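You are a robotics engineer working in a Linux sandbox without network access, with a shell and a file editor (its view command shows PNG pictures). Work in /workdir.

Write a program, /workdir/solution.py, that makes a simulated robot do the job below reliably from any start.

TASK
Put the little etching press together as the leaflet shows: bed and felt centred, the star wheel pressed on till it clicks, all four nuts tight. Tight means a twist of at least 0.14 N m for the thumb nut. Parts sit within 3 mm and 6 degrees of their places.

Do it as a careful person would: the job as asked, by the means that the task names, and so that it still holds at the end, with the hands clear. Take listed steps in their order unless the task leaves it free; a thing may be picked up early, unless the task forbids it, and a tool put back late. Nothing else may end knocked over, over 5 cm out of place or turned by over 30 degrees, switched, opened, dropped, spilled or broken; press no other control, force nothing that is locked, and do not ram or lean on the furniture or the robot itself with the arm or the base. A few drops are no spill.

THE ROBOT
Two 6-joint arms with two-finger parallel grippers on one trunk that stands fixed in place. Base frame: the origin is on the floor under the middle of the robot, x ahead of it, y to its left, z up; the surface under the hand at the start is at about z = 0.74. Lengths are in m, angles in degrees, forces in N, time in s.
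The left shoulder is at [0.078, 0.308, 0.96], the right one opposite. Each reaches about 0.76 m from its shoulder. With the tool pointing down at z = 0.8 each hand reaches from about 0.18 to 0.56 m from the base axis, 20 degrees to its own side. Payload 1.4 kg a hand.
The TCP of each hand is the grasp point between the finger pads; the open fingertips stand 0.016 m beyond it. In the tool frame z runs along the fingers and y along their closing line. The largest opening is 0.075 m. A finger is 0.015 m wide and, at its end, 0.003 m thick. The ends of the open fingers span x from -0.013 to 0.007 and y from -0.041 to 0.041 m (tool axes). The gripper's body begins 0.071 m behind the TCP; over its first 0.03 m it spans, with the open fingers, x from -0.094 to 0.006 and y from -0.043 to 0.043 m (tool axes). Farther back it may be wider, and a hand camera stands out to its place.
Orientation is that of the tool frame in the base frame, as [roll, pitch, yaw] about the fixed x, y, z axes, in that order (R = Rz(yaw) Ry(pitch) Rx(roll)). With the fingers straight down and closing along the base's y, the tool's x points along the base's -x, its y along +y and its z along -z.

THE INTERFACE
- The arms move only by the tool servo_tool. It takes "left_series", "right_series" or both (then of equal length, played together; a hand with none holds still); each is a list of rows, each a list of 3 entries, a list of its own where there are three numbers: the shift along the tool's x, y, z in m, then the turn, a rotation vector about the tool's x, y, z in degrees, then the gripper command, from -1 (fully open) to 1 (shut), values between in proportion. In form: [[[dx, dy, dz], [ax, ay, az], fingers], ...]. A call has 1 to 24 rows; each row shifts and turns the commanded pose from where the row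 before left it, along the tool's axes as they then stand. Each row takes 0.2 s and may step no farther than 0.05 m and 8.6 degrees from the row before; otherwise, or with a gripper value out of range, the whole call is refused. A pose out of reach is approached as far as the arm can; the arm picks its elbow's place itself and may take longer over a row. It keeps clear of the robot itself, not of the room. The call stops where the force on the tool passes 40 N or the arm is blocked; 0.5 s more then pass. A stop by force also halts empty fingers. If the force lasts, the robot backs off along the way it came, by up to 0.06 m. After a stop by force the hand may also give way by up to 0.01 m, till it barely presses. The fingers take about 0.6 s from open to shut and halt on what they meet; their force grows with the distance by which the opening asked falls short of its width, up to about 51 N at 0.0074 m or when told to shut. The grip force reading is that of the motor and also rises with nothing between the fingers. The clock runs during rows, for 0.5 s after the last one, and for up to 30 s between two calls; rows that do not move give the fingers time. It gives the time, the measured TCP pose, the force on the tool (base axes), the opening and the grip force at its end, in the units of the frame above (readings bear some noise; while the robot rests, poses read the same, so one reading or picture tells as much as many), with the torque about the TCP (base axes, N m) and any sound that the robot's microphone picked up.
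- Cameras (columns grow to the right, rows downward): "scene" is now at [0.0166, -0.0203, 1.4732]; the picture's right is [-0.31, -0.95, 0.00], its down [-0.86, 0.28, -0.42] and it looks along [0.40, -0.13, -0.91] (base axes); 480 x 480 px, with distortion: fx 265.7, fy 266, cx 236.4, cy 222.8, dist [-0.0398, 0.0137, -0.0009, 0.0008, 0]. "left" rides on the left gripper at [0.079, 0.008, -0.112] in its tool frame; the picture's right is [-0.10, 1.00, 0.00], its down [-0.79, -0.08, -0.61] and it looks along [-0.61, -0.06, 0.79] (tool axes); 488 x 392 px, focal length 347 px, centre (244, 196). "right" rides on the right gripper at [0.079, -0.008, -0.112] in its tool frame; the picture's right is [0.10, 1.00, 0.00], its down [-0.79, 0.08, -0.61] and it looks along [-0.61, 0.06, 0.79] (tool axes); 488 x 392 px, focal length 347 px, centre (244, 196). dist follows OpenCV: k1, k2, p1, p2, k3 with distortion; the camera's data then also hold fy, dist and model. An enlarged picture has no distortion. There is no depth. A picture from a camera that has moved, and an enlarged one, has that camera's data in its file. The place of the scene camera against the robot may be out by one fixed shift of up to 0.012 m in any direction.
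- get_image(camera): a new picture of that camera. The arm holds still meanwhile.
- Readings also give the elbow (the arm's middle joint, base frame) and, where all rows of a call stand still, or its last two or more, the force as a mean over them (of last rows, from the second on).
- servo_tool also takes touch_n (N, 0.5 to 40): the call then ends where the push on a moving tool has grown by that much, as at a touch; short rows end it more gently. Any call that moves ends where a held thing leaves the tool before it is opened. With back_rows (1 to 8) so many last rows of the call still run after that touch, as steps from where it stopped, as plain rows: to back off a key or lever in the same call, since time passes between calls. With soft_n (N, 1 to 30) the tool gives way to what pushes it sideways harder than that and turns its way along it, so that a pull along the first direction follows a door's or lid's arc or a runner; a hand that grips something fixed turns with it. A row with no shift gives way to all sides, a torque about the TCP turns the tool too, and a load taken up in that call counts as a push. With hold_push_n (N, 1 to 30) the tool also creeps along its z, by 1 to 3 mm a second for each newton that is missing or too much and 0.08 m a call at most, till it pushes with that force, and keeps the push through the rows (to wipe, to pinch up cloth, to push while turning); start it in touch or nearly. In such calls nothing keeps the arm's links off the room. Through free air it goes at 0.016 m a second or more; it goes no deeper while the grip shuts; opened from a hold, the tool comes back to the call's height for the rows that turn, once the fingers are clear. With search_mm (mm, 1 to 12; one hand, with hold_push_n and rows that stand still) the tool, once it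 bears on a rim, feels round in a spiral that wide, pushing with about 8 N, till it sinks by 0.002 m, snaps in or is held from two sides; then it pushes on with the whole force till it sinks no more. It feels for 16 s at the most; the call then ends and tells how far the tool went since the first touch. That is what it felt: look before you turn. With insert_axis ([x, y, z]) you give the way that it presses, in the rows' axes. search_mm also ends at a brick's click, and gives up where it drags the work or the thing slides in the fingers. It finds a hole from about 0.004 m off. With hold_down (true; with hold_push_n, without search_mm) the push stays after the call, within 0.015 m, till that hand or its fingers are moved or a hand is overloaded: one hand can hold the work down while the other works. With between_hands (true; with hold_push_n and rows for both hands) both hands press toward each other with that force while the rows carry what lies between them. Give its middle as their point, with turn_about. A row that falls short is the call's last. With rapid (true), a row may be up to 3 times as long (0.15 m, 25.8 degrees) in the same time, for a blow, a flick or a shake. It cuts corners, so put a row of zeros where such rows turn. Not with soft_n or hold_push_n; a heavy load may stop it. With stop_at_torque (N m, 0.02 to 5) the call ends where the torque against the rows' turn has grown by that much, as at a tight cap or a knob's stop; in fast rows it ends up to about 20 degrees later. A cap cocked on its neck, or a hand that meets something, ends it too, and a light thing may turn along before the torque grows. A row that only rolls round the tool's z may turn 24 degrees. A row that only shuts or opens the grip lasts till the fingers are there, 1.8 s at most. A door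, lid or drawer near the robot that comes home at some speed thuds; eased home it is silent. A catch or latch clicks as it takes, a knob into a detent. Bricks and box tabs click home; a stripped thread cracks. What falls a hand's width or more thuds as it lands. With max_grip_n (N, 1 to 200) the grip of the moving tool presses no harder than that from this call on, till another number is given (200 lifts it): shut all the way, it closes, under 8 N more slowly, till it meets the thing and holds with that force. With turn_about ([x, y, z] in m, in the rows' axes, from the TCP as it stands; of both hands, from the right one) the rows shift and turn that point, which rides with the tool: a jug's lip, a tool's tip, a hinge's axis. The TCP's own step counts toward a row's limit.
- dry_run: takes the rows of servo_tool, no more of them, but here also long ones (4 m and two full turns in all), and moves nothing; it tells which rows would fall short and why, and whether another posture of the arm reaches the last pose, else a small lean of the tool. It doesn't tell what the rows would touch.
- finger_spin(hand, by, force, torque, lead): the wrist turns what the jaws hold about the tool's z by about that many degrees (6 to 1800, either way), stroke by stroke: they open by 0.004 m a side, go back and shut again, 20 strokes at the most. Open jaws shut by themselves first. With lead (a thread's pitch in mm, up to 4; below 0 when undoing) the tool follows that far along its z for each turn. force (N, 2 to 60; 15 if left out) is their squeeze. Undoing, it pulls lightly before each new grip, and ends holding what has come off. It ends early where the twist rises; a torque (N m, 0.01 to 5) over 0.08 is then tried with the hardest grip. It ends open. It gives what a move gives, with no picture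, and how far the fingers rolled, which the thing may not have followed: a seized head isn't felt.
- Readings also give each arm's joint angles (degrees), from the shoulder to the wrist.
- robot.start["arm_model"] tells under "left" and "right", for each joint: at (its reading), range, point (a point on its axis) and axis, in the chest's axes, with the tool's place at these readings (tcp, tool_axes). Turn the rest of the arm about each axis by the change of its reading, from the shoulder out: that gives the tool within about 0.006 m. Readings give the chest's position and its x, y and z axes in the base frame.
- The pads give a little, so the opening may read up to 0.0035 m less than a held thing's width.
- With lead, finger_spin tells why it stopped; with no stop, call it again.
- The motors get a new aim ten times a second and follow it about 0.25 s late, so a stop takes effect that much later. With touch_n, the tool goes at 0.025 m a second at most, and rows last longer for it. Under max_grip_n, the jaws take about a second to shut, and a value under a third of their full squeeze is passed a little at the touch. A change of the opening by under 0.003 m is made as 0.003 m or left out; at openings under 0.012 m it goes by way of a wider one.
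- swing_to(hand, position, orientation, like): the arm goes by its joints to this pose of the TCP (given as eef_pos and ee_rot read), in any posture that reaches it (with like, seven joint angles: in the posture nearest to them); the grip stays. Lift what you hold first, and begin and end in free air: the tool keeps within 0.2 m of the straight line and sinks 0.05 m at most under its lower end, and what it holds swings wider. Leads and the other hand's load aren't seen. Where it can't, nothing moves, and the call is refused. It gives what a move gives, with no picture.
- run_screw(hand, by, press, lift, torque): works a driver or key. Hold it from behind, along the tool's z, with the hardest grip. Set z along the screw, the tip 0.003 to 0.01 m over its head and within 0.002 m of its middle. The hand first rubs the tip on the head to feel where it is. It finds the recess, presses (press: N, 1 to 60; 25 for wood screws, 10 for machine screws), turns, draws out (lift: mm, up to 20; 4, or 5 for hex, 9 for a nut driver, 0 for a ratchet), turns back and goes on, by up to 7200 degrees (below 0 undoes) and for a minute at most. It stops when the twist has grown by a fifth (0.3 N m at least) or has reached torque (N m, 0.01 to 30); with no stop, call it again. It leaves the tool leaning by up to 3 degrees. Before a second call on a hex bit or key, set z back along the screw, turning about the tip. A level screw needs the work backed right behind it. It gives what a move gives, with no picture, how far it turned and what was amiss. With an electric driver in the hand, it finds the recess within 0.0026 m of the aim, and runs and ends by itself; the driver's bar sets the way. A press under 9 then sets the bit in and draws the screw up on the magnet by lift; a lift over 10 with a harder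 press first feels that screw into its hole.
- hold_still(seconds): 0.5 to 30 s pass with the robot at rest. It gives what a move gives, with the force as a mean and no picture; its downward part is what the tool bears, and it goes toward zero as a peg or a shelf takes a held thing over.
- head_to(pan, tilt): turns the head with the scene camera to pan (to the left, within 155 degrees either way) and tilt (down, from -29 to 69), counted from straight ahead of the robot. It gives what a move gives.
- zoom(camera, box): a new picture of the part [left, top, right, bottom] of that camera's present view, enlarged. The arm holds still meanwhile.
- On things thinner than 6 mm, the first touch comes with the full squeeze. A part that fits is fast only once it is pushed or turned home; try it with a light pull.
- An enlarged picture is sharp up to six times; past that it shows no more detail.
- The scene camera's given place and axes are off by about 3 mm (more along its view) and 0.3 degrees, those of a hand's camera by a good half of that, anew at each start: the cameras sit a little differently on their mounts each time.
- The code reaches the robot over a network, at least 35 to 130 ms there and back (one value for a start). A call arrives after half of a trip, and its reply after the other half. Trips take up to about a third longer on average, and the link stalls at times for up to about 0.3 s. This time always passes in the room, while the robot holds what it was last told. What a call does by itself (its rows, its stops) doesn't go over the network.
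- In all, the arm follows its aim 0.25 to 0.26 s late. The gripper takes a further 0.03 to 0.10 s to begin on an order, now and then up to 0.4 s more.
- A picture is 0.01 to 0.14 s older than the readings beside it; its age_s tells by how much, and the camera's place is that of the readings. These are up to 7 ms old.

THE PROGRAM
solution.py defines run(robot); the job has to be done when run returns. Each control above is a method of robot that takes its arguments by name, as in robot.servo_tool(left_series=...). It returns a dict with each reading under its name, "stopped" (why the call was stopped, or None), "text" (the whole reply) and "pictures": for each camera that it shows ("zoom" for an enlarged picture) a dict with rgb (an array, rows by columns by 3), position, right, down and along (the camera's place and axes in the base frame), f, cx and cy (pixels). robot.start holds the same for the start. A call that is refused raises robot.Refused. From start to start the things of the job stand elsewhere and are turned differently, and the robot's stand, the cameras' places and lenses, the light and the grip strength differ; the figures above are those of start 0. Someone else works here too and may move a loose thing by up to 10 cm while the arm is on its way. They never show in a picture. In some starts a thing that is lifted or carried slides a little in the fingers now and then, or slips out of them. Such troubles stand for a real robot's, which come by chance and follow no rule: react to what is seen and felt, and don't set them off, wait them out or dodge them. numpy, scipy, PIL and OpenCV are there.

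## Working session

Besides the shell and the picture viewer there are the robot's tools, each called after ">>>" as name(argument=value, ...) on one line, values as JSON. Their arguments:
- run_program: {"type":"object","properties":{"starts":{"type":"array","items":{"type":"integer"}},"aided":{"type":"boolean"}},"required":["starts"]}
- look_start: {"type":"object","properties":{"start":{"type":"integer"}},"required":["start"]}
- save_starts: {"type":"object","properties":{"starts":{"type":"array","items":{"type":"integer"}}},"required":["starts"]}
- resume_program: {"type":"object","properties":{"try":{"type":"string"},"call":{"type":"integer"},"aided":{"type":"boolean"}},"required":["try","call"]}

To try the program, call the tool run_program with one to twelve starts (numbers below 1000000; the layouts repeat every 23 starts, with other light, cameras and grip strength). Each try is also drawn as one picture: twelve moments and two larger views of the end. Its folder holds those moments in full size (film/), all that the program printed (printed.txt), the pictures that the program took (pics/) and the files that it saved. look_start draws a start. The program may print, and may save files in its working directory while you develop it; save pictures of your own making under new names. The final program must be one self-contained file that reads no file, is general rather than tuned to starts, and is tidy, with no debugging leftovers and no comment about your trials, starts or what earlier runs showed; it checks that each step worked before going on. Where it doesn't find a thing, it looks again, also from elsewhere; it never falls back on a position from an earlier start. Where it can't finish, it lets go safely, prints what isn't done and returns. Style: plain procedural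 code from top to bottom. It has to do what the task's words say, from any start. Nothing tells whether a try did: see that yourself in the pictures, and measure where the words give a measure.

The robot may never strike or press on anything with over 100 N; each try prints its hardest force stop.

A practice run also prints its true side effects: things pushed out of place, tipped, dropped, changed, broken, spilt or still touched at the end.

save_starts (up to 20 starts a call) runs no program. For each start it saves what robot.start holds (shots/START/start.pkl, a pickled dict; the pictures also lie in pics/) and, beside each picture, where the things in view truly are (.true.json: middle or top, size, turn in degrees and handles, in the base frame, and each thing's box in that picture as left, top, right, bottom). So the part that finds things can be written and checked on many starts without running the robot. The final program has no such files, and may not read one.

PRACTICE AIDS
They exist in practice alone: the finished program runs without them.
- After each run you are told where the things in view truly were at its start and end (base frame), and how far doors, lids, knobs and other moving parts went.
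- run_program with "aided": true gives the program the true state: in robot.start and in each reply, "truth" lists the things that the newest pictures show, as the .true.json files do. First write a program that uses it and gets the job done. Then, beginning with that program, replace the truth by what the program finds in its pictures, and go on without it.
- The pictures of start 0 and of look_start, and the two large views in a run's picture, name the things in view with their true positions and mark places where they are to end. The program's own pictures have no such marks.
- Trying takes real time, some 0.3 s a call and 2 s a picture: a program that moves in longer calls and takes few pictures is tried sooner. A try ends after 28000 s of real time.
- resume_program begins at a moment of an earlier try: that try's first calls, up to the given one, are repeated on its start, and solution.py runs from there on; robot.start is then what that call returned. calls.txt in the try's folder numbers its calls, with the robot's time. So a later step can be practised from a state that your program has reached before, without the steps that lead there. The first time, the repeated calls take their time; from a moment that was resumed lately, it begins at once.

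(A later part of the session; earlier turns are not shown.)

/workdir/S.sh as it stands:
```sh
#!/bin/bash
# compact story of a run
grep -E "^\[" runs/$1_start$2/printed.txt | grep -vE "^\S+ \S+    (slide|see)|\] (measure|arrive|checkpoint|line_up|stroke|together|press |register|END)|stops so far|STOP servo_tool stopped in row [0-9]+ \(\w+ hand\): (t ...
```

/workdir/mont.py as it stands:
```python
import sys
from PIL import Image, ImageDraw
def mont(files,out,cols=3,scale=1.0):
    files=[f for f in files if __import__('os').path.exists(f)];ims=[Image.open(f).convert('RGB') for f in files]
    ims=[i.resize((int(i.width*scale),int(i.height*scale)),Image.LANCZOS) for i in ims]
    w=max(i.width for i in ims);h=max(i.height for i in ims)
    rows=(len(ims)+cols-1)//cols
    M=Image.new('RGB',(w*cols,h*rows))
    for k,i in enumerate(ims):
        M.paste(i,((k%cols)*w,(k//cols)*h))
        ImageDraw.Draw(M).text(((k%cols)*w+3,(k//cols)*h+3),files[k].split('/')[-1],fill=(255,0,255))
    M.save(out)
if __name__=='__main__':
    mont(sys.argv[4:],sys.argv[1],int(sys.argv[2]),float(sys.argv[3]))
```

```bash
cd /workdir; ls runs/038_start42/film | head -20; ls runs/038_start42 | grep -v -E "^(v_|ck_)"; python3 mont.py /tmp/m.png 3 0.95 runs/038_start42/pics/000_scene.png runs/038_start26/pics/000_scene.png runs/038_start39/pics/000_scene.png 2>&1 | tail -1; ls shots | tr '\n' ' '; cat dev/plan.py
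```

```text
00_0s.png
01_58s.png
02_114s.png
03_169s.png
04_240s.png
05_336s.png
06_421s.png
07_583s.png
08_820s.png
09_1070s.png
10_1189s.png
11_1341s.png
calls.txt
film
film.png
pics
printed.txt
solution.py
0 1 10 11 12 13 14 15 16 17 18 19 2 3 4 5 6 7 8 9 from off import *
from col import truth_pose
import json,glob
def truths(s):
    T={}
    for f in glob.glob(f'/workdir/shots/{s}/pics/*.true.json'):
        d=json.load(open(f))
        for t in (d if isinstance(d,list) else d.get('things',d)): T[t['name'],tuple(t['centre'])]=t
    return list(T.values())
STAND={0:(0,0)}
for v,ks in {(0,50):(1,5,12),(50,50):(7,17),(50,100):(13,),(100,100):(6,8,10,14),(100,150):(2,),(150,150):(16,),(100,200):(4,9,11,15,18),(100,250):(3,19)}.items():
    for k in ks: STAND[k]=v
NOM=dict(base=[(420,-150,744,0)],cheek=[(555,60,749,90),(555,170,749,90)],guide=[(400,28,756,90),(400,80,756,90)],drive=[(382,-327,764,-90)],wheel=[(335,-480,749,45)],bed=[(552,-415,762,90)],felt=[(470,-440,759.5,90)],top=[(385,-389,764,90)],block=[(381,218,763,144),(395,140,763,90)],bridge=[(475,60,762,90),(475,170,762,90)],nut=[(297,223,756,0),(295,171,756,0),(438,120,756,0),(330,60,756,0)])
def scene(s):
    reset();st=pickle.load(open('/workdir/shots/0/start.pkl','rb'))
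    class R: start=st
    wake(R)
    for a in world.arms:
        a.read=solve(a,shift([200,500*a.side,1010])@pointing(40*a.side,10));a.tool=forward(a,a.read)
    d=np.r_[STAND[s],0];world.d=d
    for c in ((440,110),(445,-410)): world.boards.append(add_body(shift(np.r_[c,TABLE]+d),six(1,1),shape=make_shape([box(-150,150,-120,120,0,9)],4)))
    world.fixtures.append(Record(shape=make_shape([box(630,1000,-420,30,740,1020)],50),T=shift(d),on=None,found=True))
    world.rim=np.array([[245,-900,740],[245,700,740],[1000,700,740],[1000,-900,740.]])+d;world.table=ConvexHull(world.rim[:,:2]).equations
    ts=truths(s);guessed=[]
    for k,noms in NOM.items():
        mine=[t for t in ts if NAMES.get(t['name'])==k];poses=[]
        for t in mine:
            T=truth_pose(t)
            if k in('block','nut') and t['tilt']>20: T=grounded(SHAPES[k],T@turn(X,90))
            poses.append(T)
        for n in sorted(noms,key=lambda n:-min([norm(spot(T)-n[:3]-d) for T in poses],default=0)):
            if len(poses)<len(noms): poses.append(shift(n[:3]+d)@turn(Z,n[3]));guessed.append(k)
        for T in poses: world.parts.append(add_body(T,six(1,1),kind=k,shape=SHAPES[k],found=True,seated=False,number=None,sought=False));world.base=world.parts[0]
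    world.base=world.parts[0];world.racks=[(p.shape,where(p)) for p in world.parts if p.kind in RACKED];return guessed
def sim(s):
    g=scene(s);t0=time.time();o=[f'{P6(where(world.base))[[0,1,5]]}']
    places=stances();costs=job_costs(places);best=cheapest(costs,3);o.append('best '+' '.join(f'{P6(places[i])[[0,1,5]]}{costs[i]:.0f}' for i in best))
    for _ in range(5):
        goals=better_stances(places,costs)
        if not len(goals): break
        for goal in goals:
            if carry_picks(straight_path(goal)): world.base.T=goal;o.append(f'MOVE{P6(goal)[[0,1,5]]}');break
        else:
            lib.clear_and_haul=lambda pk,path,sw:(setattr(world.base,'T',path[-1]),o.append(f'PULL{pk[0].arm.name[0]}{P6(path[-1])[[0,1,5]]}'))
            if not pull_nearer(): o.append('NOCARRY');break
    o.append(f'J{job_costs(where(world.base)[None])[0]:.0f}')
    for kind in SEATS:
      while open_seats(kind):
        n=open_seats(kind)[0];loose=[p for p in parts_of(kind) if not p.seated]
        if kind=='wheel': o.append(f"strays {[p.kind for p in blockers(where(world.base)[None],True)]}")
        c=sorted([(c,p) for p in loose for c in direct_picks(p,n,where(p))[:4]],key=lambda x:x[0].cost);p=loose[0];q=None
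        for c0,p0 in c:
            q=seat_plan(c0.arm,p0,n,c0.square,c0.width)
            if q: p=p0;o.append(f"{kind} {c0.arm.name[0]}{c0.cost:.0f}"+(f" d{q.drop:.0f}" if q.drop else ''));break
        if not q:
            pl=free_places(p,shunned_by_base());ow=onward_costs(p,pl,where(world.base));c1=detour_picks(p,pl,ow) if len(pl) else [];o.append(f"{kind} {'NOSEAT ' if c else ''}VIA({len(pl)},{ow.min():.0f}) "+(f"{c1[0].arm.name[0]}{c1[0].cost:.0f}" if c1 else 'NONE'))
            if not c1 and kind in RAISED and getattr(p,'drawn',0)<2:
                h=min(hooks(p),key=lambda h:h.cost,default=None);p.drawn=getattr(p,'drawn',0)+1
                if h: o.append(f'HOOK {h.arm.name[0]}{h.cost:.0f} lean{angle_between(h.tools[0,:3,2],-Z):.0f} end{h.tools[0,0,3]:.0f} turn{yaw_of(h.swing):.0f}');p.T=p.T@h.swing;continue
        p.T=SEATS[kind][n];p.on=world.base;p.seated=True;p.number=n
    print(s,STAND[s],'guessed',g,' | '.join(o),f'{time.time()-t0:.0f}s\n',flush=True)
if __name__=='__main__':
    for a in sys.argv[1:]: sim(int(a))
```

```bash
cd /workdir; python3 mont.py /tmp/m.png 2 1.0 runs/038_start42/film/09_1070s.png runs/038_start42/film/10_1189s.png; python3 -c "
from PIL import Image
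print(Image.open('/tmp/m.png').size)"
```

```text
(1280, 400)
```

View /tmp/m.png

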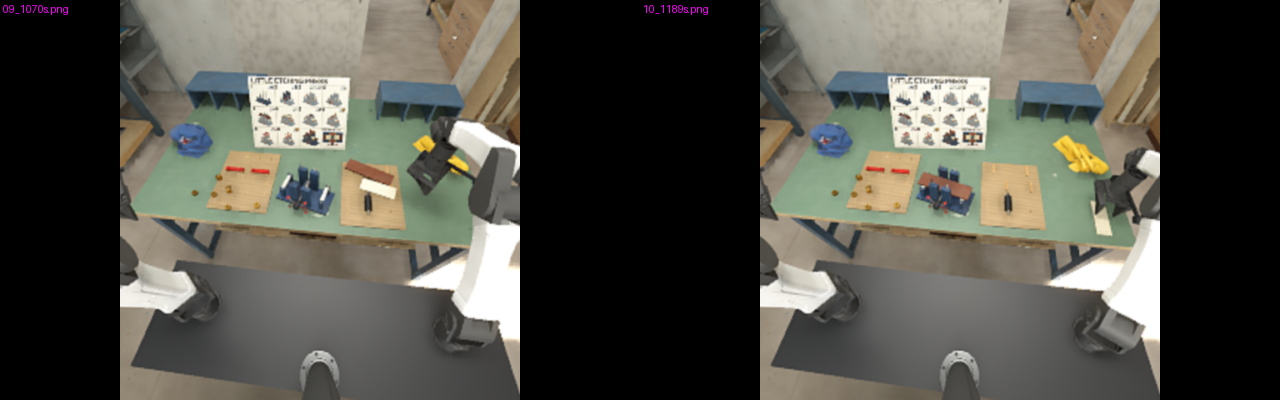

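```bash
cd /workdir; cat src/55*
```

```text
# ---------------------------------------------------------------- finding things

# Colours as the logarithms of red over green and of blue over green, with the table's colour as the anchor.
TINTS = dict(green=[(-0.14, -0.14), (-0.14, -0.25)], wood=[(0.15, -0.25), (0.22, -0.33)],
             blue=[(-0.25, 0.3), (-0.15, 0.2)], red=[(1.1, -0.15), (0.85, -0.1)], brown=[(0.47, -0.22)],
             brass=[(0.26, -0.62), (0.4, -0.9), (0.05, -0.55)], grey=[(0, 0.03), (0.03, -0.04)])
TINT_NAMES = list(TINTS) + ['white', 'black']
LOOKS = dict(base='blue', cheek='blue brass', bed='brown', bridge='red', felt='white', guide='white grey',
             drive='grey white', top='black grey', wheel='black grey white red', block='brass', nut='brass')

# The ways that a part may lie: its tilt about x, after a spin about z.
RESTS = dict(base=[(0, 0)], cheek=[(0, 0), (90, 0), (90, 90), (180, 0)], bed=[(0, 0), (90, 0)], felt=[(0, 0)],
             wheel=[(0, 0)], drive=[(0, 0)], top=[(0, 0), (90, 0)], guide=[(0, 0)], bridge=[(0, 0), (90, 0)],
             block=[(0, 0), (180, 0), (90, 0), (90, 90)], nut=[(0, 0), (180, 0), (90, 15)])

# Parts that are laid out on sleepers, and all those that leave sleepers or chocks behind.
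RAISED = ('bed', 'felt', 'bridge')
RACKED = RAISED + ('drive', 'top')


def rests(kind):
    return [turn(X, tilt) @ turn(Z, spin) for tilt, spin in RESTS[kind]]


@functools.cache
def any_way(kind):
    """Turns of a part that bring each of its sides up, but for its symmetries, in steps of about 20 degrees."""
    kept = []
    for tilt, spin in itertools.product(range(0, 181, 20), range(0, 360, 10)):
        T = turn(X, tilt) @ turn(Z, spin)
        ups = symmetries(kind)[:, :3, :3] @ T[2, :3]
        if all(angle_between(ups, A[2, :3]).min() > 17 for A in kept):
            kept.append(T)
    return kept


def tints(view):
    """The name (as an index) of each pixel's colour."""
    light = np.log(view.smooth + 4)
    colour = np.stack([light[..., 0] - light[..., 1], light[..., 2] - light[..., 1], light.mean(2)], -1)
    greenish = (colour[..., 0] < -0.07) & (colour[..., 1] < -0.04)
    if greenish.mean() > 0.03:
        colour -= np.median(colour[greenish], axis=0) - [-0.14, -0.14, 0]
    else:
        colour[..., 2] -= np.median(colour[..., 2])
    index = np.argmin([np.min([(colour[..., 0] - a) ** 2 + (colour[..., 1] - b) ** 2 for a, b in samples], axis=0)
                       for samples in TINTS.values()], axis=0)
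    name = TINT_NAMES.index
    index[(index == name('grey')) & (colour[..., 2] > 0.2)] = name('white')
    index[(index == name('grey')) & (colour[..., 2] < -0.5)] = name('black')
    index[(index == name('wood')) & (view.smooth[..., 1] > 228)] = name('brass')
    return index


def tinted(view, names):
    if not hasattr(view, 'tints'):
        view.tints = tints(view)
    return np.isin(view.tints, [TINT_NAMES.index(name) for name in names.split()]).astype(np.uint8)


def on_plane(view, uv, height):
    """The points at a height that pixels show."""
    C = where(view.camera)
    rays = np.c_[(np.atleast_2d(uv) - view.centre) / view.f, np.ones(len(np.atleast_2d(uv)))] @ C[:3, :3].T
    return spot(C) + rays * (height - C[2, 3]) / np.minimum(rays[:, 2:], -0.05)


def floors():
    """The level tops that things may lie on, the lowest first: half their sizes, their poses and their heights."""
    tops = [(board.shape.high[:2], where(board), TABLE + BOARD) for board in world.boards]
    if world.base.found:
        tops.append((np.array([104.5, 50.2]), where(world.base), TABLE + FEET + 12))
    return tops + [(part.shape.high[:2], where(part), spot(where(part))[2] + part.shape.high[2])
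                   for part in world.parts if part.seated and part.kind in LAYERS]


def ground(points):
    """The height of the table, board or press under each point."""
    heights = np.full(points.shape[:-1], TABLE)
    for half, T, height in floors():
        heights[(np.abs(apply(inverse(T), points)[..., :2]) < half).all(-1) & (points[..., 2] > height - 20)] = height
    return heights


def floor_seen(view, uv):
    """The height of the floor that something small at a pixel lies on."""
    return max([TABLE] + [height for _, _, height in floors() if ground(on_plane(view, uv, height + 7))[0] >= height])


def inside_table(points):
    """How far points are inside the table's rim."""
    return -(points[..., :2] @ world.table[:, :2].T + world.table[:, 2]).max(-1)


def grounded(shape, T):
    """The pose T let down (or lifted) until the shape touches the table or a board."""
    points = apply(T, shape.probes)
    return shift(-(points[..., 2] - ground(points)).min(-1)[..., None] * Z) @ T


def silhouette(solids, T, view, low=(0, 0), size=None, scale=1.0):
    """The mask of convex solids at T in a view, or in a scaled cut of it."""
    mask = np.zeros((view.size if size is None else size)[::-1], np.uint8)
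    M = inverse(where(view.camera)) @ T
    for corners in solids:
        uv = ((pixels(view, apply(M, corners)) - low) * scale - 0.5).clip(-4000, 8000)
        cv2.fillConvexPoly(mask, cv2.convexHull((uv * 8).astype(np.int32)), 1, shift=3)
    return mask


def blobs(mask, least):
    """The boxes (corner, size) and areas of the mask's patches of at least so many pixels."""
    count, labels, stats, _ = cv2.connectedComponentsWithStats(mask)
    return [(stats[i, :2], stats[i, 2:4], labels == i) for i in range(1, count) if stats[i, 4] >= least]


def guesses(kind, ways, view, mask, corner, size):
    """Ratings and poses in which a part's outline matches the mask within a box: a few for each way to lie."""
    shape = SHAPES[kind]
    middle = (shape.low + shape.high) / 2
    yaws = turn(Z, np.arange(0, 360, 10))
    poses = np.concatenate([yaws @ way for way in ways]) @ shift(-middle)
    floor = floor_seen(view, corner + size / 2)
    for _ in range(2):
        centres = spot(poses, middle)
        places = on_plane(view, np.tile(corner + size / 2, (len(poses), 1)), np.maximum(centres[:, 2:], floor + 2))
        poses = grounded(shape, shift(places - centres) @ poses)
    uv = pixels(view, apply(inverse(where(view.camera)) @ poses, shape.corners))
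    half = np.abs(uv - corner - size / 2).max() + 6
    scale = min(1.0, 36 / half)
    low, span = corner + size / 2 - half, np.full(2, int(2 * half * scale))
    pad = np.ceil(np.maximum(size - 0.7 * np.ptp(uv, axis=1).min(0), 12) * scale / 2).astype(int)
    cut = cv2.warpAffine(cv2.blur(mask.astype(np.float32), (int(1 / scale) | 1,) * 2),
                         np.c_[np.eye(2) * scale, pad - (low - 0.5) * scale - 0.5], tuple((span + 2 * pad).tolist()))
    chosen = []
    for group in poses.reshape(len(ways), -1, 4, 4):
        rated = []
        for T in group:
            inside = silhouette(shape.solids, T, view, low, span, scale).astype(np.float32)
            band = cv2.dilate(inside, np.ones((5, 5))) - inside
            match = cv2.matchTemplate(cut, inside / (inside.sum() + 1) - 0.8 * band / (band.sum() + 1), cv2.TM_CCORR)
            _, rating, _, at = cv2.minMaxLoc(match)
            there = on_plane(view, corner + size / 2 + (at - pad) / scale, spot(T, middle)[2])[0]
            rated.append((rating, shift(there - spot(T, middle)) @ T))
        kept = []
        for rating, T in sorted(rated, key=lambda pair: -pair[0])[:16]:
            if len(kept) < 3 and not any(alike(kind, T, B, 6, 14) for _, B in kept):
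                kept.append((rating, grounded(shape, T)))
        chosen += kept
    chosen.sort(key=lambda pair: -pair[0])
    return chosen[0][0], [T for rating, T in chosen if rating > max(0.3, chosen[0][0] - 0.2)]


def twins(kind, A, B):
    """The poses that look the same as A; round parts are spun to come as near as they can to B."""
    if kind in ROLLERS + ('nut',):
        flips = np.array([A] if kind in ('drive', 'nut') else [A, A @ turn(Z, 180)])
        spins = flips[:, None] @ (turn(Z, np.arange(0, 360, 30)) if kind == 'nut' else turn(Y, np.arange(0, 360, 2)))
        fits = (spins[..., :3, :3] * B[:3, :3]).sum((-1, -2))
        return spins[np.arange(len(flips)), fits.argmax(1)]
    turns = turn(Z, [0, 90, 180, 270] if kind == 'wheel' else [0, 180])
    if kind in ('bed', 'felt', 'bridge'):
        turns = np.concatenate([turns, turns @ turn(X, 180)])
    return A @ turns


def nearest_twin(kind, A, B):
    options = twins(kind, A, B)
    return options[(options[:, :3, :3] * B[:3, :3]).sum((1, 2)).argmax()]


def alike(kind, A, B, mm, degrees):
    miss = between(nearest_twin(kind, A, B), B)
    return norm(miss[:3]) < mm and norm(miss[3:]) < degrees


def colour_share(part, T, view):
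    """How much of the visible outline of a part at T has the part's colours."""
    uv = pixels(view, apply(inverse(where(view.camera)) @ T, part.shape.corners))
    low, high = uv.min(0).clip(0, view.size - 1).astype(int), uv.max(0).clip(1, view.size).astype(int)
    size = np.maximum(high - low, 1)
    inside = silhouette(part.shape.solids, T, view, low, size)
    for shape, B, _ in screens(part, view)[len(world.boards):]:
        if not in_sight(apply(T, part.shape.probes), spot(where(view.camera)), [(shape, B, 1.0)]).all():
            inside &= 1 - silhouette(shape.solids, B, view, low, size)
    mask = tinted(view, LOOKS[part.kind])[low[1]:low[1] + size[1], low[0]:low[0] + size[0]]
    return (mask & inside).sum() / (inside.sum() + 1)


def lying(kind, T):
    """The nearest pose in which a part lies flat, and how many degrees that is away."""
    if kind in ROLLERS and abs(T[2, 1]) < 0.7:
        ups = [T[:3, :3].T @ unit(Z - T[:3, 1] * T[2, 1])]
    else:
        ups = [A[:3, :3].T @ Z for rest in rests(kind) for A in twins(kind, rest, T)]
    tilt = min((swing(T[:3, :3] @ up, Z) for up in ups), key=norm)
    return grounded(SHAPES[kind], nudge(T, np.r_[0, 0, 0, tilt])), norm(tilt)


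def identify(part, view, poses, most):
    """The best fit of a part from these poses; it lies flat unless a tilt fits clearly better."""
    best = Record(quality=0.0)
    things = screens(part, view)
    raised_by = SLEEPER / 2 * (part.kind in RAISED)
    for flat in (True, False):
        for T in [T for T in poses if not flat or lying(part.kind, T)[1] < 1][:most]:
            depth = np.r_[unit(spot(T) - spot(where(view.camera))), 0, 0, 0]
            H = depth @ sway(view.camera, spot(T))
            sigmas = six((2, 1 + raised_by), (0.5, 5)) if flat else six((2, 3), (12, 6))
            cov = np.outer(depth, depth) * (H @ world.cov @ H) + np.diag(sigmas ** 2)
            found = fit(part.shape, shift(raised_by * Z) @ T, cov, view, things, 2)
            if found.score and found.score > best.quality:
                share = min(1, colour_share(part, found.T, view) / 0.8)
                found.quality, found.flat = (found.score - 0.04 * (not flat)) * np.sqrt(share), flat
                found.quality -= sum(0.05 for place in world.phantoms if norm(place - spot(found.T)) < 15)
                best = max(best, found, key=lambda f: f.quality)
        if best.quality > 0.76:
            break
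    return best


def register(part, view, found):
    """Take a part to lie where it was found."""
    eye, T = spot(where(view.camera)), found.T
    raised_by = SLEEPER / 2 * (part.kind in RAISED)
    for _ in range(2):
        resting = lying(part.kind, T)[0] if found.flat else grounded(part.shape, T)
        way = spot(T) - eye
        T = shift(way * (resting[2, 3] + raised_by - T[2, 3]) / way[2]) @ T
    restart(part, T, six(2, 1.5))
    part.found, part.sought = True, False
    again = try_fit(part, view)
    restart(part, T, six((30, 0.3 + raised_by if found.flat else 3), 10))
    if again.score:
        learn(part, view, again)
    resting, tilt = lying(part.kind, part.T)
    if found.flat and tilt < 8:
        assume(part, resting, six(1e3, (0.05 if part is world.base else 0.3, 1e3)))


def unexplained(view, names, in_front=False):
    """The pixels of these colours that no known thing accounts for; with in_front, parts of other colours do not."""
    mask = tinted(view, names)
    known = [(part.shape.solids, where(part)) for part in world.parts
             if part.found and not (in_front and set(names.split()).isdisjoint(LOOKS[part.kind].split()))]
    for solids, T in known + [([thing.footprint], np.eye(4)) for thing in world.fixtures]:
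        if (apply(inverse(where(view.camera)) @ T, np.concatenate(solids))[:, 2] > 10).all():
            mask &= 1 - cv2.dilate(silhouette(solids, T, view), np.ones((3, 3), np.uint8))
    return mask


def leads(view, kinds, in_front):
    """Each patch of the colours of these kinds with each kind that it may be; the most promising come first."""
    mask = unexplained(view, LOOKS[kinds[0]], in_front)
    result = []
    for corner, size, patch in blobs(opened(cv2.morphologyEx(mask, cv2.MORPH_CLOSE, np.ones((3, 3))), 3), 60):
        place = on_plane(view, corner + size / 2, TABLE + 10)[0]
        per_mm = view.f / norm(place - spot(where(view.camera)))
        at_hand = inside_table(place) > -12 and norm((np.abs(place) - SHOULDER)[:2]) < 760 and per_mm > 0.7
        for kind in kinds:
            extent = np.sort(SHAPES[kind].high - SHAPES[kind].low) * per_mm
            big_enough = patch.sum() > (0.08 if kind == 'wheel' else 0.2) * extent[1:].prod()
            if big_enough and size.max() < extent[2] * 3 + 60 * per_mm and at_hand:
                rating, poses = guesses(kind, rests(kind), view, mask, corner, size)
                result.append(Record(kind=kind, patch=(view, mask, corner, size), rating=rating, poses=poses, quality=0))
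    return sorted(result, key=lambda lead: -lead.rating)


def follow_up(found, wanted, view):
    """Fit parts to the leads, first as they usually lie and then, while too few fit well, in any way at all."""
    examples = {part.kind: part for part in wanted}

    def short_of(kind, least=0.72):
        return sum(lead.quality > least and lead.kind == kind for lead in found) < sum(part.kind == kind for part in wanted)

    def take_up(lead, poses, most):
        best = identify(examples[lead.kind], view, poses, most)
        if best.quality > lead.quality:
            lead.quality, lead.fit = best.quality, best

    for lead in found:
        if len(examples) > 1 or short_of(lead.kind):
            take_up(lead, lead.poses, 8 if SHAPES[lead.kind].radius < 45 else 3)
    unclear = [lead for lead in found if lead.kind != 'base' and lead.rating > 0.25 and
               not any(rival.quality > 0.72 and rival.patch[2] is lead.patch[2] for rival in found)]
    for lead in unclear[:4]:
        if short_of(lead.kind, 0.64 if lead.kind in ('wheel', 'drive', 'top') else 0.72):
            take_up(lead, guesses(lead.kind, any_way(lead.kind), *lead.patch)[1], 12)


def search(view, parts, least=0.58, in_front=False):
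    """Find as many as possible of these parts in a view."""
    for colours in dict.fromkeys(LOOKS.values()):
        wanted = [part for part in parts if not part.found and LOOKS[part.kind] == colours]
        while wanted:
            found = leads(view, list({part.kind: None for part in wanted}), in_front)
            follow_up(found, wanted, view)
            for lead in sorted(found, key=lambda lead: -lead.quality):
                free = [part for part in wanted if part.kind == lead.kind and not part.found]
                if free and lead.quality > least and not any(
                        part.found and norm(spot(where(part)) - spot(lead.fit.T)) < 14 for part in wanted):
                    register(free[0], view, lead.fit)
            wanted = [part for part in wanted if not part.found] if any(part.found for part in wanted) else []


def mosaic(tiles, f=1200):
    """One view made of enlarged views from the same place, matched in brightness."""
    spans = np.array([[-tile.centre * f / tile.f, (tile.size - tile.centre) * f / tile.f] for tile in tiles])
    low = np.floor(spans[:, 0].min(0))
    rgb = np.zeros((*np.ceil(spans[:, 1].max(0) - low).astype(int)[::-1], 3), np.uint8)
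    for tile, (a, b) in zip(tiles, spans - low):
        i, j = np.ceil(a + 2).astype(int), np.floor(b - 2).astype(int)
        M = np.c_[np.eye(2) * f / tile.f, a - i + 0.5 * f / tile.f - 0.5]
        new = cv2.warpAffine(tile.rgb, M, tuple((j - i).tolist()), flags=cv2.INTER_CUBIC).astype(np.float32)
        old = rgb[i[1]:j[1], i[0]:j[0]]
        shared = (old.min(2) > 20) & (old.max(2) < 240) & (new.max(2) < 240)
        gain = np.median(old[shared] / np.maximum(new[shared], 1)) if shared.sum() > 200 else 1
        old[:] = (new * gain).clip(0, 255)
    return make_view(tiles[0].camera, rgb, f, -low)


def panorama(points):
    """A sharp view from the head of all the area that the points span."""
    camera = world.scene
    uv = plain_pixels(camera, points).clip(0, camera.size - 1)
    cells = np.unique(((uv - uv.min(0)) // 88).astype(int), axis=0) * 88 + uv.min(0)
    cells = cells[np.argsort(norm(cells + 44 - uv.mean(0)))]
    return mosaic([zoom(camera, corner - 4, corner + 92) for corner in cells])


def hull_on_plane(view, patch, height):
    contours = cv2.findContours(patch.astype(np.uint8), cv2.RETR_EXTERNAL, cv2.CHAIN_APPROX_SIMPLE)[0]
    corners = cv2.approxPolyDP(cv2.convexHull(np.concatenate(contours)), 1.5, True)[:, 0] + 0.5
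    return on_plane(view, corners, height)


def opened(mask, size):
    return cv2.morphologyEx(mask, cv2.MORPH_OPEN, np.ones((size, size), np.uint8))


def map_table(view):
    """Find the table's rim and the boards on it."""
    top = sum(patch for _, _, patch in blobs(opened(tinted(view, 'green'), 7), 30000))
    world.rim = hull_on_plane(view, top, TABLE)
    world.table = ConvexHull(world.rim[:, :2]).equations
    world.boards = []
    for _, _, patch in blobs(opened(tinted(view, 'wood'), 7), 20000):
        centre, sides, yaw = cv2.minAreaRect(hull_on_plane(view, patch, TABLE + BOARD)[:, :2].astype(np.float32))
        if inside_table(np.array(centre)) > min(sides) / 2 > 40:
            T, tries = shift([*centre, TABLE]) @ turn(Z, yaw), []
            for a, b in np.round(np.array(sides) / 10) * 5 + list(itertools.product((0, -5, 5), repeat=2)):
                shape = make_shape([box(-a, a, -b, b, 0, BOARD)], 4)
                found = fit(shape, T, np.diag(six((4, 1), (0.05, 1)) ** 2), view, screens(None, view))
                tries.append((found.score, Record(shape=shape, T=found.T if found.score > 0.35 else T, on=None)))
            board = max(tries, key=lambda pair: pair[0])[1]
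            board.T = shift([*spot(board.T)[:2], TABLE]) @ turn(Z, np.arctan2(board.T[1, 0], board.T[0, 0]) / RAD)
            world.boards.append(board)


def map_clutter(view, names, least):
    """Take all large things of these colours that stand on the table, and are no parts, as obstacles."""
    mask = unexplained(view, names) & cv2.erode(silhouette([world.rim], np.eye(4), view), np.ones((21, 21)))
    for shape, T, _ in screens(None, view)[-8:]:
        mask &= 1 - cv2.dilate(silhouette(shape.solids, T, view), np.ones((41, 41)))
    for board in world.boards:
        mask &= 1 - silhouette(board.shape.solids, where(board), view)
    for _, _, patch in blobs(opened(cv2.morphologyEx(mask, cv2.MORPH_CLOSE, np.ones((5, 5))), 11), 4000):
        rim = hull_on_plane(view, patch, TABLE)
        area = cv2.contourArea(rim[:, :2].astype(np.float32))
        if area > least and inside_table(rim).max() > 80:
            shape = make_shape([prism(rim[:, :2], TABLE, TABLE + min(0.004 * area, 280))], 50)
            world.fixtures.append(Record(shape=shape, T=np.eye(4), on=None, found=True, footprint=rim))
```

```bash
cd /workdir; W=150 ./S.sh 038 39 'lower|release|STOP|hold_down|push_in' | head -60; grep -n "register \(bed\|felt\)" runs/038_start39/printed.txt | head -20
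```

```text
[33 t56] [[22.99 22.99]
[33 t56] better_stances [([512., 30., 30.]), array([512., 50., 15.])] 
[47 t120] grip base left True cost 4.7 open 9.9 hold [-84. -35. 62. 0. 150. -0.] lean 30 
[57 t135] haul miss [ 4.1 -6.5 -0.2 0. -0. -1.7] 
[57 t135] better_stances [] 
[67 t155] grip cheek left True cost 4.1 open 32.3 hold [-23. 8. 107. 98. 98. -45.] lean 51 
[97 t201] grip cheek left True cost 14.5 open 32.1 hold [-23. 11. 114. 98. 98. -45.] lean 51 
[119 t233] set_aside False guide [555. 178. 756. -0. -0. 89.] 
[128 t254] grip nut left True cost 8.8 open 22.4 hold [ -0. 1. 16. 110. 143. -0.] lean 1 
[139 t271] put_down [528. 448. 747. 0. 0. 0.] 
[139 t271] set_aside True nut [529. 447. 748. 1. 0. -0.] cpu3
[139 t271] set_aside False guide [555. 178. 756. -0. -0. 89.] 
[149 t290] grip bridge left True cost 26.1 open 16.5 hold [ -1. 3. 14. 0. 178. -25.] lean 16 
[160 t303] put_down [631. 208. 761. -12. -13. 89.] 
[160 t303] set_aside True bridge [636. 206. 758. 0. -1. 90.] 
[160 t303] set_aside False guide [555. 177. 756. -0. -0. 89.] 
[160 t303] set_aside False bridge [636. 206. 758. 0. -1. 90.] 
[160 t303] set_aside False guide [556. 230. 756. -0. -0. 89.] 
[169 t323] grip nut left True cost 16.3 open 23.0 hold [ 4. 4. 15. 58. -140. 16.] lean 9 
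[180 t342] put_down [ 492. 532. 747. -0. -0. -120.] 
[180 t342] set_aside True nut [ 496. 533. 748. 0. 1. -120.] cpu4
[180 t342] set_aside False guide [555. 177. 756. -0. -0. 89.] 
[180 t342] set_aside False bridge [636. 206. 758. 0. -1. 90.] 
[180 t342] set_aside False guide [556. 230. 756. -0. -0. 89.] 
[180 t342] TROUBLE no way to take the guide 
[185 t350] follow_base False [506. 29. 744. -0. 0. 9.] 
[195 t370] grip guide left True cost 25.5 open 12.2 hold [ 0. 28. 12. 104. 104. -38.] lean 40 
[225 t414] grip guide left True cost 8.6 open 12.6 hold [ 0. 2. 15. 122. 122. -11.] lean 10 
[310 t540] grip drive right True cost 17.6 open 29.2 hold [ 0. -11. 12. -122. 122. 11.] lean 10 
[351 t615] grip wheel right True cost 7.8 open 20.6 hold [ 5. 5. 31. 144. 60. -53.] lean 41 
[389 t693] TEXT the right tool went since the first touch: [-0.0024, 0.0095, 0.0066]
[411 t726] TEXT heard: snap
[428 t765] set_aside False bed [ 706. -269. 761. -0. -1. 88.] 
[440 t786] draw_nearer True [ 692. -269. 761. -0. 0. 73.] 
[445 t794] follow_base False [506. 30. 744. 0. 0. 7.] 
[445 t794] set_aside False bed [ 700. -271. 758. 0. 0. 76.] 
[445 t794] draw_nearer False [ 700. -271. 758. 0. 0. 76.] 
[445 t794] set_aside False bed [ 700. -271. 758. 0. 0. 76.] 
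[445 t794] set_aside False felt [ 622. -297. 759. -1. 1. 86.] 
[445 t794] TROUBLE no way to take the bed 
[448 t794] follow_base False [506. 30. 744. 0. 0. 7.] 
[448 t794] set_aside False bed [ 700. -271. 758. 0. 0. 76.] 
[448 t794] draw_nearer False [ 700. -271. 758. 0. 0. 76.] 
[448 t794] set_aside False bed [ 700. -271. 758. 0. 0. 76.] 
[448 t794] set_aside False felt [ 622. -297. 759. -1. 1. 86.] 
[448 t794] TROUBLE no way to take the bed 
[451 t794] follow_base False [506. 30. 744. 0. 0. 7.] 
[451 t794] set_aside False bed [ 700. -271. 758. 0. 0. 76.] 
[451 t794] draw_nearer False [ 700. -271. 758. 0. 0. 76.] 
[451 t794] set_aside False bed [ 700. -271. 758. 0. 0. 76.] 
[451 t794] set_aside False felt [ 622. -297. 759. -1. 1. 86.] 
[451 t794] TROUBLE no way to take the bed 
[454 t794] follow_base False [506. 30. 744. 0. 0. 7.] 
[454 t794] set_aside False bed [ 691. -268. 763. -7. -6. 76.] 
[466 t819] draw_nearer True [ 678. -265. 759. -6. -6. 62.] 
[471 t827] follow_base False [506. 30. 744. 0. 0. 7.] 
[471 t827] set_aside False bed [ 666. -258. 780. 26. -48. -112.] 
[471 t827] draw_nearer False [ 666. -258. 780. 26. -48. -112.] 
[471 t827] set_aside False bed [ 666. -258. 780. 26. -48. -112.] 
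[483 t852] grip felt right True cost 63.0 open 53.4 hold [ -63. 0. 15. -180. 0. 0.] lean 1 
4:[17 t6] register bed q0.85 [ 701. -269.  758.   -0.    0.   89.] 
7:[17 t6] register felt q0.85 [ 618. -297.  755.   -0.    0.   88.] 
766:[445 t794] register bed q0.84 [ 700. -271.  758.    0.    0.   76.] 
777:[448 t794] register bed q0.80 [ 700. -271.  758.    0.    0.   76.] 
788:[451 t794] register bed q0.74 [ 700. -271.  758.    0.    0.   76.] 
799:[454 t794] register bed q0.70 [ 691. -268.  763.   -7.   -6.   76.] 
814:[471 t827] register bed q0.76 [ 666. -258.  780.   26.  -48. -112.] 
926:[582 t1007] register bed q0.67 [ 693. -266.  757.   -0.   -0.   64.] 
```

```bash
cd /workdir; grep -h -c "robot's body" runs/03[4-8]_start*/printed.txt | tr '\n' ' '; echo; for r in 038_start26 038_start33; do grep -n -B3 -A2 "robot's body" runs/$r/printed.txt | cut -c1-330 | head -24; echo ....; done; tail -12 runs/038_start26/printed.txt | cut -c1-260
```

```text
0 18 0 0 0 0 0 0 0 1 0 0 0 0 0 0 0 4 2 0 0 0 
1585-[1279 t2096] follow_base False [524. 111. 744.  -0.   0. -84.] 
1586-[1279 t2096]    see scene top True 0.81 n89 s1.2 [ 4.1 -0.8 -7.1  0.   0.  -0. ] 
1587-[1279 t2096] register felt q0.73 [ 355. -303.  755.    0.    0.   24.] 
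1588:[1282 t2107]   TEXT servo_tool right hand out of reach, approached as far as the arm can: row 7 (row 7: the arm would meet the robot's body; short by 0.007 m and 0.0 degrees)
1589:[1283 t2108]   TEXT servo_tool right hand out of reach, approached as far as the arm can: row 1 (row 1: the arm would meet the robot's body; short by 0.006 m and 1.0 degrees)
1590:[1284 t2109]   TEXT servo_tool right hand out of reach, approached as far as the arm can: row 1 (row 1: the arm would meet the robot's body; short by 0.005 m and 0.0 degrees)
1591-[1284 t2109] TROUBLE the right arm was held up: fell short ['g', 'grip', 'reach_for', 'travel']
1592-Trouble: the right arm was held up: fell short
1593-[1284 t2109] checkpoint trouble?
1594:[1285 t2111]   TEXT servo_tool right hand out of reach, approached as far as the arm can: row 2 (row 2: the arm would meet the robot's body; short by 0.004 m and 0.0 degrees)
1595-Not done: a felt is not in its place; a top is not in its place; a block is not in its place; a bridge is not in its place; a nut is not in its place; a nut is not tight; a nut is not tight; a nut is not tight; a nut is not tight
1596-[1287 t2118] checkpoint end
....
616-[564 t1005] grip wheel right True cost 34.0 open 20.2 hold [ -9.  -9.  36. -47. 113.  27.] lean 59 
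617-[565 t1007]    slide right miss [ 0.9 -0.7  4.8 -0.1 -0.1  0. ] F [ 1.5 -0.7 -2.7]
618-[566 t1007]    see right wheel True 0.77 n396 s1.1 [-0.8  0.6  0.8  0.5  1.1  0.1] 
619:[569 t1022]   TEXT servo_tool right hand out of reach, approached as far as the arm can: row 12 (row 12: the arm would meet the robot's body; short by 0.003 m and 0.0 degrees)
620:[570 t1023]   TEXT servo_tool right hand out of reach, approached as far as the arm can: row 1 (row 1: the arm would meet the robot's body; short by 0.003 m and 1.0 degrees)
621-[572 t1024]    see right base True 0.71 n307 s2.8 [ 1.2  0.3  0.1 -0.1  0.3 -0.1] 
622-[572 t1024]    see right cheek False 0.00 n0  
....
[1279 t2096] register felt q0.73 [ 355. -303.  755.    0.    0.   24.] 
[1282 t2107]   TEXT servo_tool right hand out of reach, approached as far as the arm can: row 7 (row 7: the arm would meet the robot's body; short by 0.007 m and 0.0 degrees)
[1283 t2108]   TEXT servo_tool right hand out of reach, approached as far as the arm can: row 1 (row 1: the arm would meet the robot's body; short by 0.006 m and 1.0 degrees)
[1284 t2109]   TEXT servo_tool right hand out of reach, approached as far as the arm can: row 1 (row 1: the arm would meet the robot's body; short by 0.005 m and 0.0 degrees)
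[1284 t2109] TROUBLE the right arm was held up: fell short ['g', 'grip', 'reach_for', 'travel']
Trouble: the right arm was held up: fell short
[1284 t2109] checkpoint trouble?
[1285 t2111]   TEXT servo_tool right hand out of reach, approached as far as the arm can: row 2 (row 2: the arm would meet the robot's body; short by 0.004 m and 0.0 degrees)
Not done: a felt is not in its place; a top is not in its place; a block is not in its place; a bridge is not in its place; a nut is not in its place; a nut is not tight; a nut is not tight; a nut is not tight; a nut is not tight
[1287 t2118] checkpoint end
[1287 t2118] END [('cheek', [-0.8, -0.8, 0.3]), ('cheek', [-0.7, -1.8, 0.4]), ('bed', [-1.6, -0.3, 2.3]), ('guide', [-0.9, 0.1, -0.4]), ('guide', [-0.1, 0.5, -0.2]), ('drive', [0.2, 0.1, 0.8]), ('wheel', [0.0, 1.7, -0.2])]
[1287 t2118] cpu 181 rss 500
```

```bash
cd /workdir; cat src/87* src/30*
```

```text
# ---------------------------------------------------------------- the wheel and the nuts

NUT_WIDTH, NUT_OPENING, PITCH = 23.2, 32.0, 1.0

# The twists (N m) beyond the joints' own drag from which a nut counts as snug and as tight, and the most to give it.
SNUG, TIGHT, MOST_TWIST = 0.08, 0.2, 0.5


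def hold_down(arm, aims):
    """Press the base onto the table with an empty hand, clear of the other one's aims; False if it cannot get there."""
    B, second = where(world.base), shapes_of(other(arm)) + [(gripper_shape(22), T) for T in aims]
    costs = brace_costs(arm, B) + crowding(inverse(B) @ other(arm).tool[None])[:, 0] / 2
    some = cheapest(costs, 60)
    tools = B @ braces().tools[some]
    shapes = [(gripper_shape(0), tools)] + limbs(arm, solve(arm, tools))[1:]
    room = np.min([clearance(shape, poses, second, 30) for shape, poses in shapes], axis=0)
    for i in cheapest(np.where(room > 8, costs[some] + (30 - room) / 3, np.inf), 1):
        set_fingers(arm, 0, max_grip_n=15)
        travel(arm, lifted(tools[i], 40))
        look(arm.camera, [world.base] + parts_of('cheek'))
        for height in (25, 7):
            steer(arm, lifted(where(world.base) @ braces().tools[some[i]], height), 1.5)
        slide(arm, lifted(arm.tool, -10), 3, touch_n=8)
        servo([(arm, [arm.aim] * 8)], hold_push_n=25, hold_down=True)
        return True
    return False


def press(arm, most):
    """Push the wheel along its shaft, harder and harder until it clicks, and ease off again.

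    Each joint is given its share of the push, so that the soft wrist keeps its angles and the wheel stays straight.
    """
    wrist, start, trim = STIFFNESS < 1, arm.read, np.zeros(6)
    for push in np.arange(6, most + 1, 4):
        trim += 0.8 * (start - arm.read)
        aim = np.where(wrist, start + trim, arm.read) + push * push_lead(arm, arm.read, where(world.base))
        poses = in_rows(arm, [forward(arm, aim)])
        stopped = servo([(arm, poses + poses[-1:] * 2)])
        log('press', push, stopped, 'F', arm.force, 'T', arm.torque, 'moved', (arm.read - start).round(1), 'lead', (aim - arm.read).round(1), between(forward(arm, start), forward(arm, arm.read)).round(1))
        if stopped or world.clicked or norm(spot(forward(arm, arm.read)) - spot(forward(arm, start))) > 25:
            break
    slack = np.where(wrist, start, arm.read - 0.3 * push * push_lead(arm, arm.read, where(world.base)))
    servo([(arm, in_rows(arm, forward(arm, np.linspace(solve(arm, arm.aim), slack, 10)[1:])))])


def press_home(arm, seat):
    """Press the wheel on until it clicks, with the other hand holding the base down if a light push does not do."""
    for most in (16, 42, 42):
        if world.clicked:
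            return
        lead = push_lead(arm, arm.read, where(world.base))
        aims = forward(arm, true_joints(arm) + np.array([[12], [24], [36]]) * lead)
        braced = most > 20 and hold_down(other(arm), aims)
        before = arm.tool
        press(arm, most)
        moved = between(before, arm.tool) * [1, 1, 0, 0, 0, 1]
        if braced:
            relax(other(arm))
            withdraw(other(arm))
            park(other(arm))
        if norm(moved[:2]) > 9:
            world.base.T = flat(nudge(before, moved) @ inverse(before) @ world.base.T)
        loosen(world.base, six((2 + norm(moved[:2]) / 4, 0.01), (0.01, 1 + abs(moved[5]))))
        after_contact(arm, seat)


def press_again(wheel):
    """Take hold of the wheel on its shaft and press it home."""
    B, T = where(world.base), where(wheel)
    options = [pick for arm in world.arms for pick in picks(arm, wheel, T, grasps('wheel').costs, 100)]
    costs = np.array([pick.own + work_cost(pick.arm, 'wheel', B, inverse(B) @ T @ pick.hold[None])[0] for pick in options])
    for i in cheapest(costs, 1):
        if grip(wheel, options[i]):
            wheel.seated, seat = False, SEATS['wheel'][0] @ symmetries('wheel', True)
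            seat = seat[(seat[:, :3, :3] * (inverse(B) @ T)[:3, :3]).sum((1, 2)).argmax()]
            press_home(options[i].arm, seat)
            release(options[i].arm, Record(seat=seat, number=0))


def round_rod(number, tool, angles):
    """The poses of a tool that turns a nut down its rod by these angles."""
    axis = where(world.base) @ SEATS['nut'][number]
    return axis @ shift(-PITCH / 360 * angles[:, None] * Z) @ turn(Z, -angles) @ inverse(axis) @ tool


def start_thread(arm, number):
    """Turn the nut in the hand onto its rod, and try with a light pull whether its thread has caught."""
    tools = round_rod(number, lifted(arm.tool, -1), np.arange(1, 21) * 7.5)
    free = np.minimum(leeway(arm, tools), leeway(arm, lifted(tools, 25))) > 3
    free &= room_along(arm, solve(arm, tools), 3, False) > 1
    follow(arm, tools[:max(np.r_[free, False].argmin(), 6)])
    relax(arm)
    before, aim = arm.tool, arm.aim
    slide(arm, lifted(before, 9), 3, touch_n=9)
    rise = spot(arm.tool, PINCH)[2] - spot(before, PINCH)[2]
    log('pull', round(rise, 1), arm.force, between(before, arm.tool).round(1))
    if rise < 4.5:
        servo([(arm, in_rows(arm, [aim]))])
    return rise < 4.5


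def stroke_for(nut):
    """The best stroke on a nut: the arm, its tool's first pose in the base's frame and the angle."""
    way, B, best = ways('nut', nut.number), where(world.base), Record(cost=np.inf)
    options = list(itertools.product(world.arms, (30, 60, 90, 120, 150)))
    costs = np.array([work_cost(arm, 'nut', B, way.tools, angle) + 500 / angle for arm, angle in options])
    costs += grasps('nut').costs[way.index] + way.costs / 2
    for k in np.argsort(costs.min(1)):
        arm, angle = options[k]
        for i in cheapest(costs[k], 150):
            if costs[k, i] < best.cost - 0.5:
                tools = B @ about_rod(way.tools[i], np.arange(0, angle + 1, 15))
                room = room_cost(tools, np.full(len(tools), NUT_WIDTH + 2), obstacles(arm, [nut]), [10 * Z]).max()
                best = min(best, Record(cost=costs[k, i] + room, arm=arm, tool=way.tools[i], angle=angle),
                           key=lambda stroke: stroke.cost)
    if best.cost == np.inf:
        raise Trouble('no way to turn a nut')
    return best


def nut_height(nut):
    return height_over(nut, SEATS['nut'][nut.number])


def at_nut(nut, stroke, angles=0.0):
    """The poses of the tool, so far into a stroke, at a nut as it is seen now."""
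    return where(world.base) @ shift(spot(nut.T) - spot(SEATS['nut'][nut.number])) @ about_rod(stroke.tool, angles)


def reach_nut(nut, stroke):
    """Bring the open fingers round a nut on its rod."""
    arm, seat = stroke.arm, SEATS['nut'][nut.number]
    use(arm)
    set_fingers(arm, NUT_OPENING)
    travel(arm, hover_above(arm, at_nut(nut, stroke), NUT_OPENING))
    if not measure(nut, seat, [arm.camera]):
        if not second_look(arm, nut, seat):
            unseat(nut)
            nut.found = False
            raise Trouble('a nut has gone from its rod')
        travel(arm, hover_above(arm, at_nut(nut, stroke), NUT_OPENING))
    steer(arm, lifted(at_nut(nut, stroke), 17), 1.5, 1)
    look(arm.camera, [nut])
    steer(arm, lifted(at_nut(nut, stroke), 14), 1.2)
    if feel_toward(arm, at_nut(nut, stroke), 3):
        raise Trouble('the fingers do not get round a nut')


def note_twist(nut, twist):
    """Take in the twist read after a turn; while the nut is still high on its rod, that is the joints' drag."""
    if nut_height(nut) > 5:
        nut.drags.append(twist)
    twist -= np.clip(np.median(nut.drags or [0.09]), 0.03, 0.25)
    nut.twist, nut.tight = twist, min(nut.twist, twist) > TIGHT


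def turn_nut(nut, stroke, level):
    """Grip a nut and turn it, in smaller steps as its twist grows, till the stroke ends or it is far enough."""
    arm, turned = stroke.arm, 0
    steer(arm, at_nut(nut, stroke), 1.5, 1)
    start, lead = arm.tool, between(forward(arm, arm.read), arm.aim)
    arm.fingers = 1.0
    while turned < stroke.angle and not (turned and far_enough(nut, level)):
        step = 8 if nut.twist > TIGHT else 15 if nut.twist > SNUG else 30 if nut_height(nut) < 4.2 else 150
        goal = min(turned + step, stroke.angle)
        tools = round_rod(nut.number, start, np.linspace(turned, goal, int((goal - turned) / 7.6) + 2)[1:])
        stopped = follow(arm, tools, lead, max_grip_n=32, stop_at_torque=MOST_TWIST)
        miss = between(tools[-1], arm.tool)
        log('stroke', nut.number, 'STOP' if stopped else '-', goal, arm.torque, arm.force, f'open {arm.opening:.1f}', miss.round(1), f'h {nut_height(nut):.2f}')
        if arm.opening < NUT_WIDTH - 4 or norm(miss[:3]) > 8 and not stopped or stopped and 'torque' not in stopped:
            set_fingers(arm, NUT_OPENING)
            raise Trouble('a stroke on a nut went astray')
        note_twist(nut, MOST_TWIST if stopped else arm.torque[2])
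        turned = goal - max(miss[5], 0) * bool(stopped)
        if stopped:
            break
    nut.T = nudge(nut.T, -turned * np.r_[PITCH / 360 * Z, Z])
    loosen(nut, six((0.1, 0.3), (0.3, 8)))
    return turned


def far_enough(nut, level):
    """Whether a nut is down to a level (mm over its seat) or snug; with no level, whether it is tight."""
    if level is None:
        return nut.tight
    return nut_height(nut) < level or nut_height(nut) < 5 and nut.twist > SNUG


def screw(number, level):
    """Turn the nut on a rod, stroke by stroke, down to a level or (None) tight."""
    mount('nut')
    nut = next(nut for nut in parts_of('nut') if nut.number == number)
    nut.tight = False
    if far_enough(nut, level):
        return
    stroke = stroke_for(nut)
    arm = stroke.arm
    reach_nut(nut, stroke)
    for count in range(3000 // stroke.angle):
        turned = turn_nut(nut, stroke, level)
        if far_enough(nut, level):
            break
        arm.fingers = fingers_for(NUT_OPENING)
        follow(arm, at_nut(nut, stroke, np.linspace(turned, 0, int(turned / 8) + 2)))
        if count % 2 == 0:
            look(arm.camera, [nut])
    relax(arm)
    set_fingers(arm, NUT_OPENING)
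    withdraw(arm)
    if not far_enough(nut, level):
        raise Trouble('a nut turns without coming down')


def off_centre():
    """How far the bed and the felt are from the middle of the press, in the base's axes."""
    return np.array([spot(part.T) * [1, 1, 0] for part in mounted() if part.kind in LAYERS])


def watch_bed(moved, mm):
    """Allow for the bed and the felt having moved by about so much, give or take so many mm along the press."""
    for part in mounted():
        if part.kind in LAYERS:
            part.T = shift(moved * [1, 1, 0]) @ part.T
            loosen(part, np.array([1, 0.3, 0.05, 0.05, 0.05, 0.2]) * mm)


def slide_bed(bed, pick):
    """Take the bed by its sides, and slide it to the middle by sight."""
    arm = pick.arm
    if not reach_for(bed, pick):
        return
    set_fingers(arm, 0, max_grip_n=25)
    moved, stopped = 0 * Z, None
    for _ in range(8):
        watch_bed(moved, 1.5)
        measure(bed, SEATS['bed'][0], [arm.camera, world.scene])
        miss, axes, before = -off_centre().mean(0), where(world.base)[:3, :3], spot(arm.tool)
        if norm(miss) < 0.7 or stopped:
            break
        stopped = slide(arm, shift(axes @ miss) @ arm.tool, 1, touch_n=14)
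        moved = axes.T @ (spot(arm.tool) - before)
    relax(arm)
    set_fingers(arm, pick.width + 9)
    withdraw(arm)


def centre_bed(within):
    """Look whether the bed and the felt are still in the middle, and slide them back there if not."""
    bed = parts_of('bed')[0]
    for count in range(4):
        watch_bed(0 * Z, 2)
        for arm in world.arms:
            park(arm)
        measure(bed, SEATS['bed'][0], [world.scene])
        any(second_look(arm, bed, SEATS['bed'][0]) for arm in world.arms[::1 if spot(where(bed))[1] > 0 else -1])
        log('centre', off_centre().round(1).tolist())
        if norm(off_centre()).max() < within + 0.4 * count or norm(off_centre().mean(0)) < 0.8 or count == 3:
            return
        options = [pick for arm in world.arms for pick in picks(arm, bed, where(bed), grasps('bed').costs)]
        if not options:
            raise Trouble('no way to take hold of the bed')
        slide_bed(bed, min(options, key=lambda pick: pick.cost))


# ---------------------------------------------------------------- the arms' geometry

SHOULDER = np.array([60, 300, 960.])
UPPER_ARM, FOREARM, WRIST, HAND = 264, np.array([-60, 0, 245.]), 74, np.array([44, 0, 166.2])
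STRAIGHT = np.arctan2(-FOREARM[0], FOREARM[2]) / RAD
LOWEST = np.array([-100, -88, STRAIGHT, -88, -88, -118])
HIGHEST = np.array([100, 118, 170, 88, 88, 118])
JOINT_AXES = np.array([Z, Y, Y, Y, X, Z])

# The torque (N m) of each joint's motor for each degree by which the joint trails its aim.
STIFFNESS = np.array([4.5, 5, 5, 0.18, 0.18, 0.18])


def links(arm, u):
    """The frames of the six joints and of the tool for joint angles u."""
    offsets = [SHOULDER * [1, arm.side, 1], 20 * X, UPPER_ARM * Z, FOREARM, WRIST * Z, 0 * Z]
    T, frames = np.eye(4), []
    for j, offset in enumerate(offsets):
        T = T @ shift(offset) @ turn(JOINT_AXES[j], u[..., j])
        frames.append(T)
    return frames + [T @ shift(HAND)]


def forward(arm, u):
    return links(arm, u)[-1]


def solve(arm, T):
    """The joint angles for tool poses; the elbow's angle falls below STRAIGHT where the pose is too far."""
    w = spot(T, -HAND) - SHOULDER * [1, arm.side, 1]
    heading = np.arctan2(w[..., 1], w[..., 0]) / RAD
    M = turn(Z, -heading) @ T
    pitch = np.arctan2(M[..., 0, 2], M[..., 2, 2])
    out = np.hypot(w[..., 0], w[..., 1]) - 20 - WRIST * np.sin(pitch)
    up = w[..., 2] - WRIST * np.cos(pitch)
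    forearm = norm(FOREARM)
    cosine = (out ** 2 + up ** 2 - UPPER_ARM ** 2 - forearm ** 2) / (2 * UPPER_ARM * forearm)
    bend = np.arccos(np.clip(cosine, -1, 1))
    shoulder = (np.arctan2(out, up) - np.arctan2(forearm * np.sin(bend), UPPER_ARM + forearm * np.cos(bend))) / RAD
    elbow = STRAIGHT + bend / RAD - 100 * np.maximum(cosine - 1, 0)
    return np.stack([heading, shoulder, elbow, (pitch / RAD - shoulder - elbow + 180) % 360 - 180,
                     np.arcsin(np.clip(-M[..., 1, 2], -1, 1)) / RAD, np.arctan2(M[..., 1, 0], M[..., 1, 1]) / RAD], -1)


def gravity_load(arm, u):
    """Roughly the torque (N m) that the arm's own weight puts on each joint."""
    frames = links(arm, u)
    at = [spot(T) for T in frames]
    weights = [(1, 12, (at[1] + at[2]) / 2), (2, 9, (at[2] + at[3]) / 2), (3, 4.5, spot(frames[3], [-40, 0, 52])),
               (4, 4, at[4]), (5, 6.5, spot(frames[6], [-44, 0, -90]))]
    torques = [sum((np.cross(centre - at[j], -weight * Z) * (frames[j][..., :3, :3] @ JOINT_AXES[j])).sum(-1)
                   for link, weight, centre in weights if link >= j) for j in range(6)]
    return np.stack(torques, -1) / 1000


LIMBS = [(1, make_shape([rod([0, 0, -60], [0, 0, UPPER_ARM + 30], 48)], 50)),
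         (2, make_shape([rod([-50, 0, -20], FOREARM + 30 * Z, 48)], 50)),
         (3, make_shape([rod([-25, 0, -30], [-25, 0, WRIST + 25], 52)], 50))]


def limbs(arm, u):
    """The shapes of the upper arm, forearm and wrist, with their poses."""
    frames = links(arm, u)
    return [(shape, frames[j]) for j, shape in LIMBS]
```

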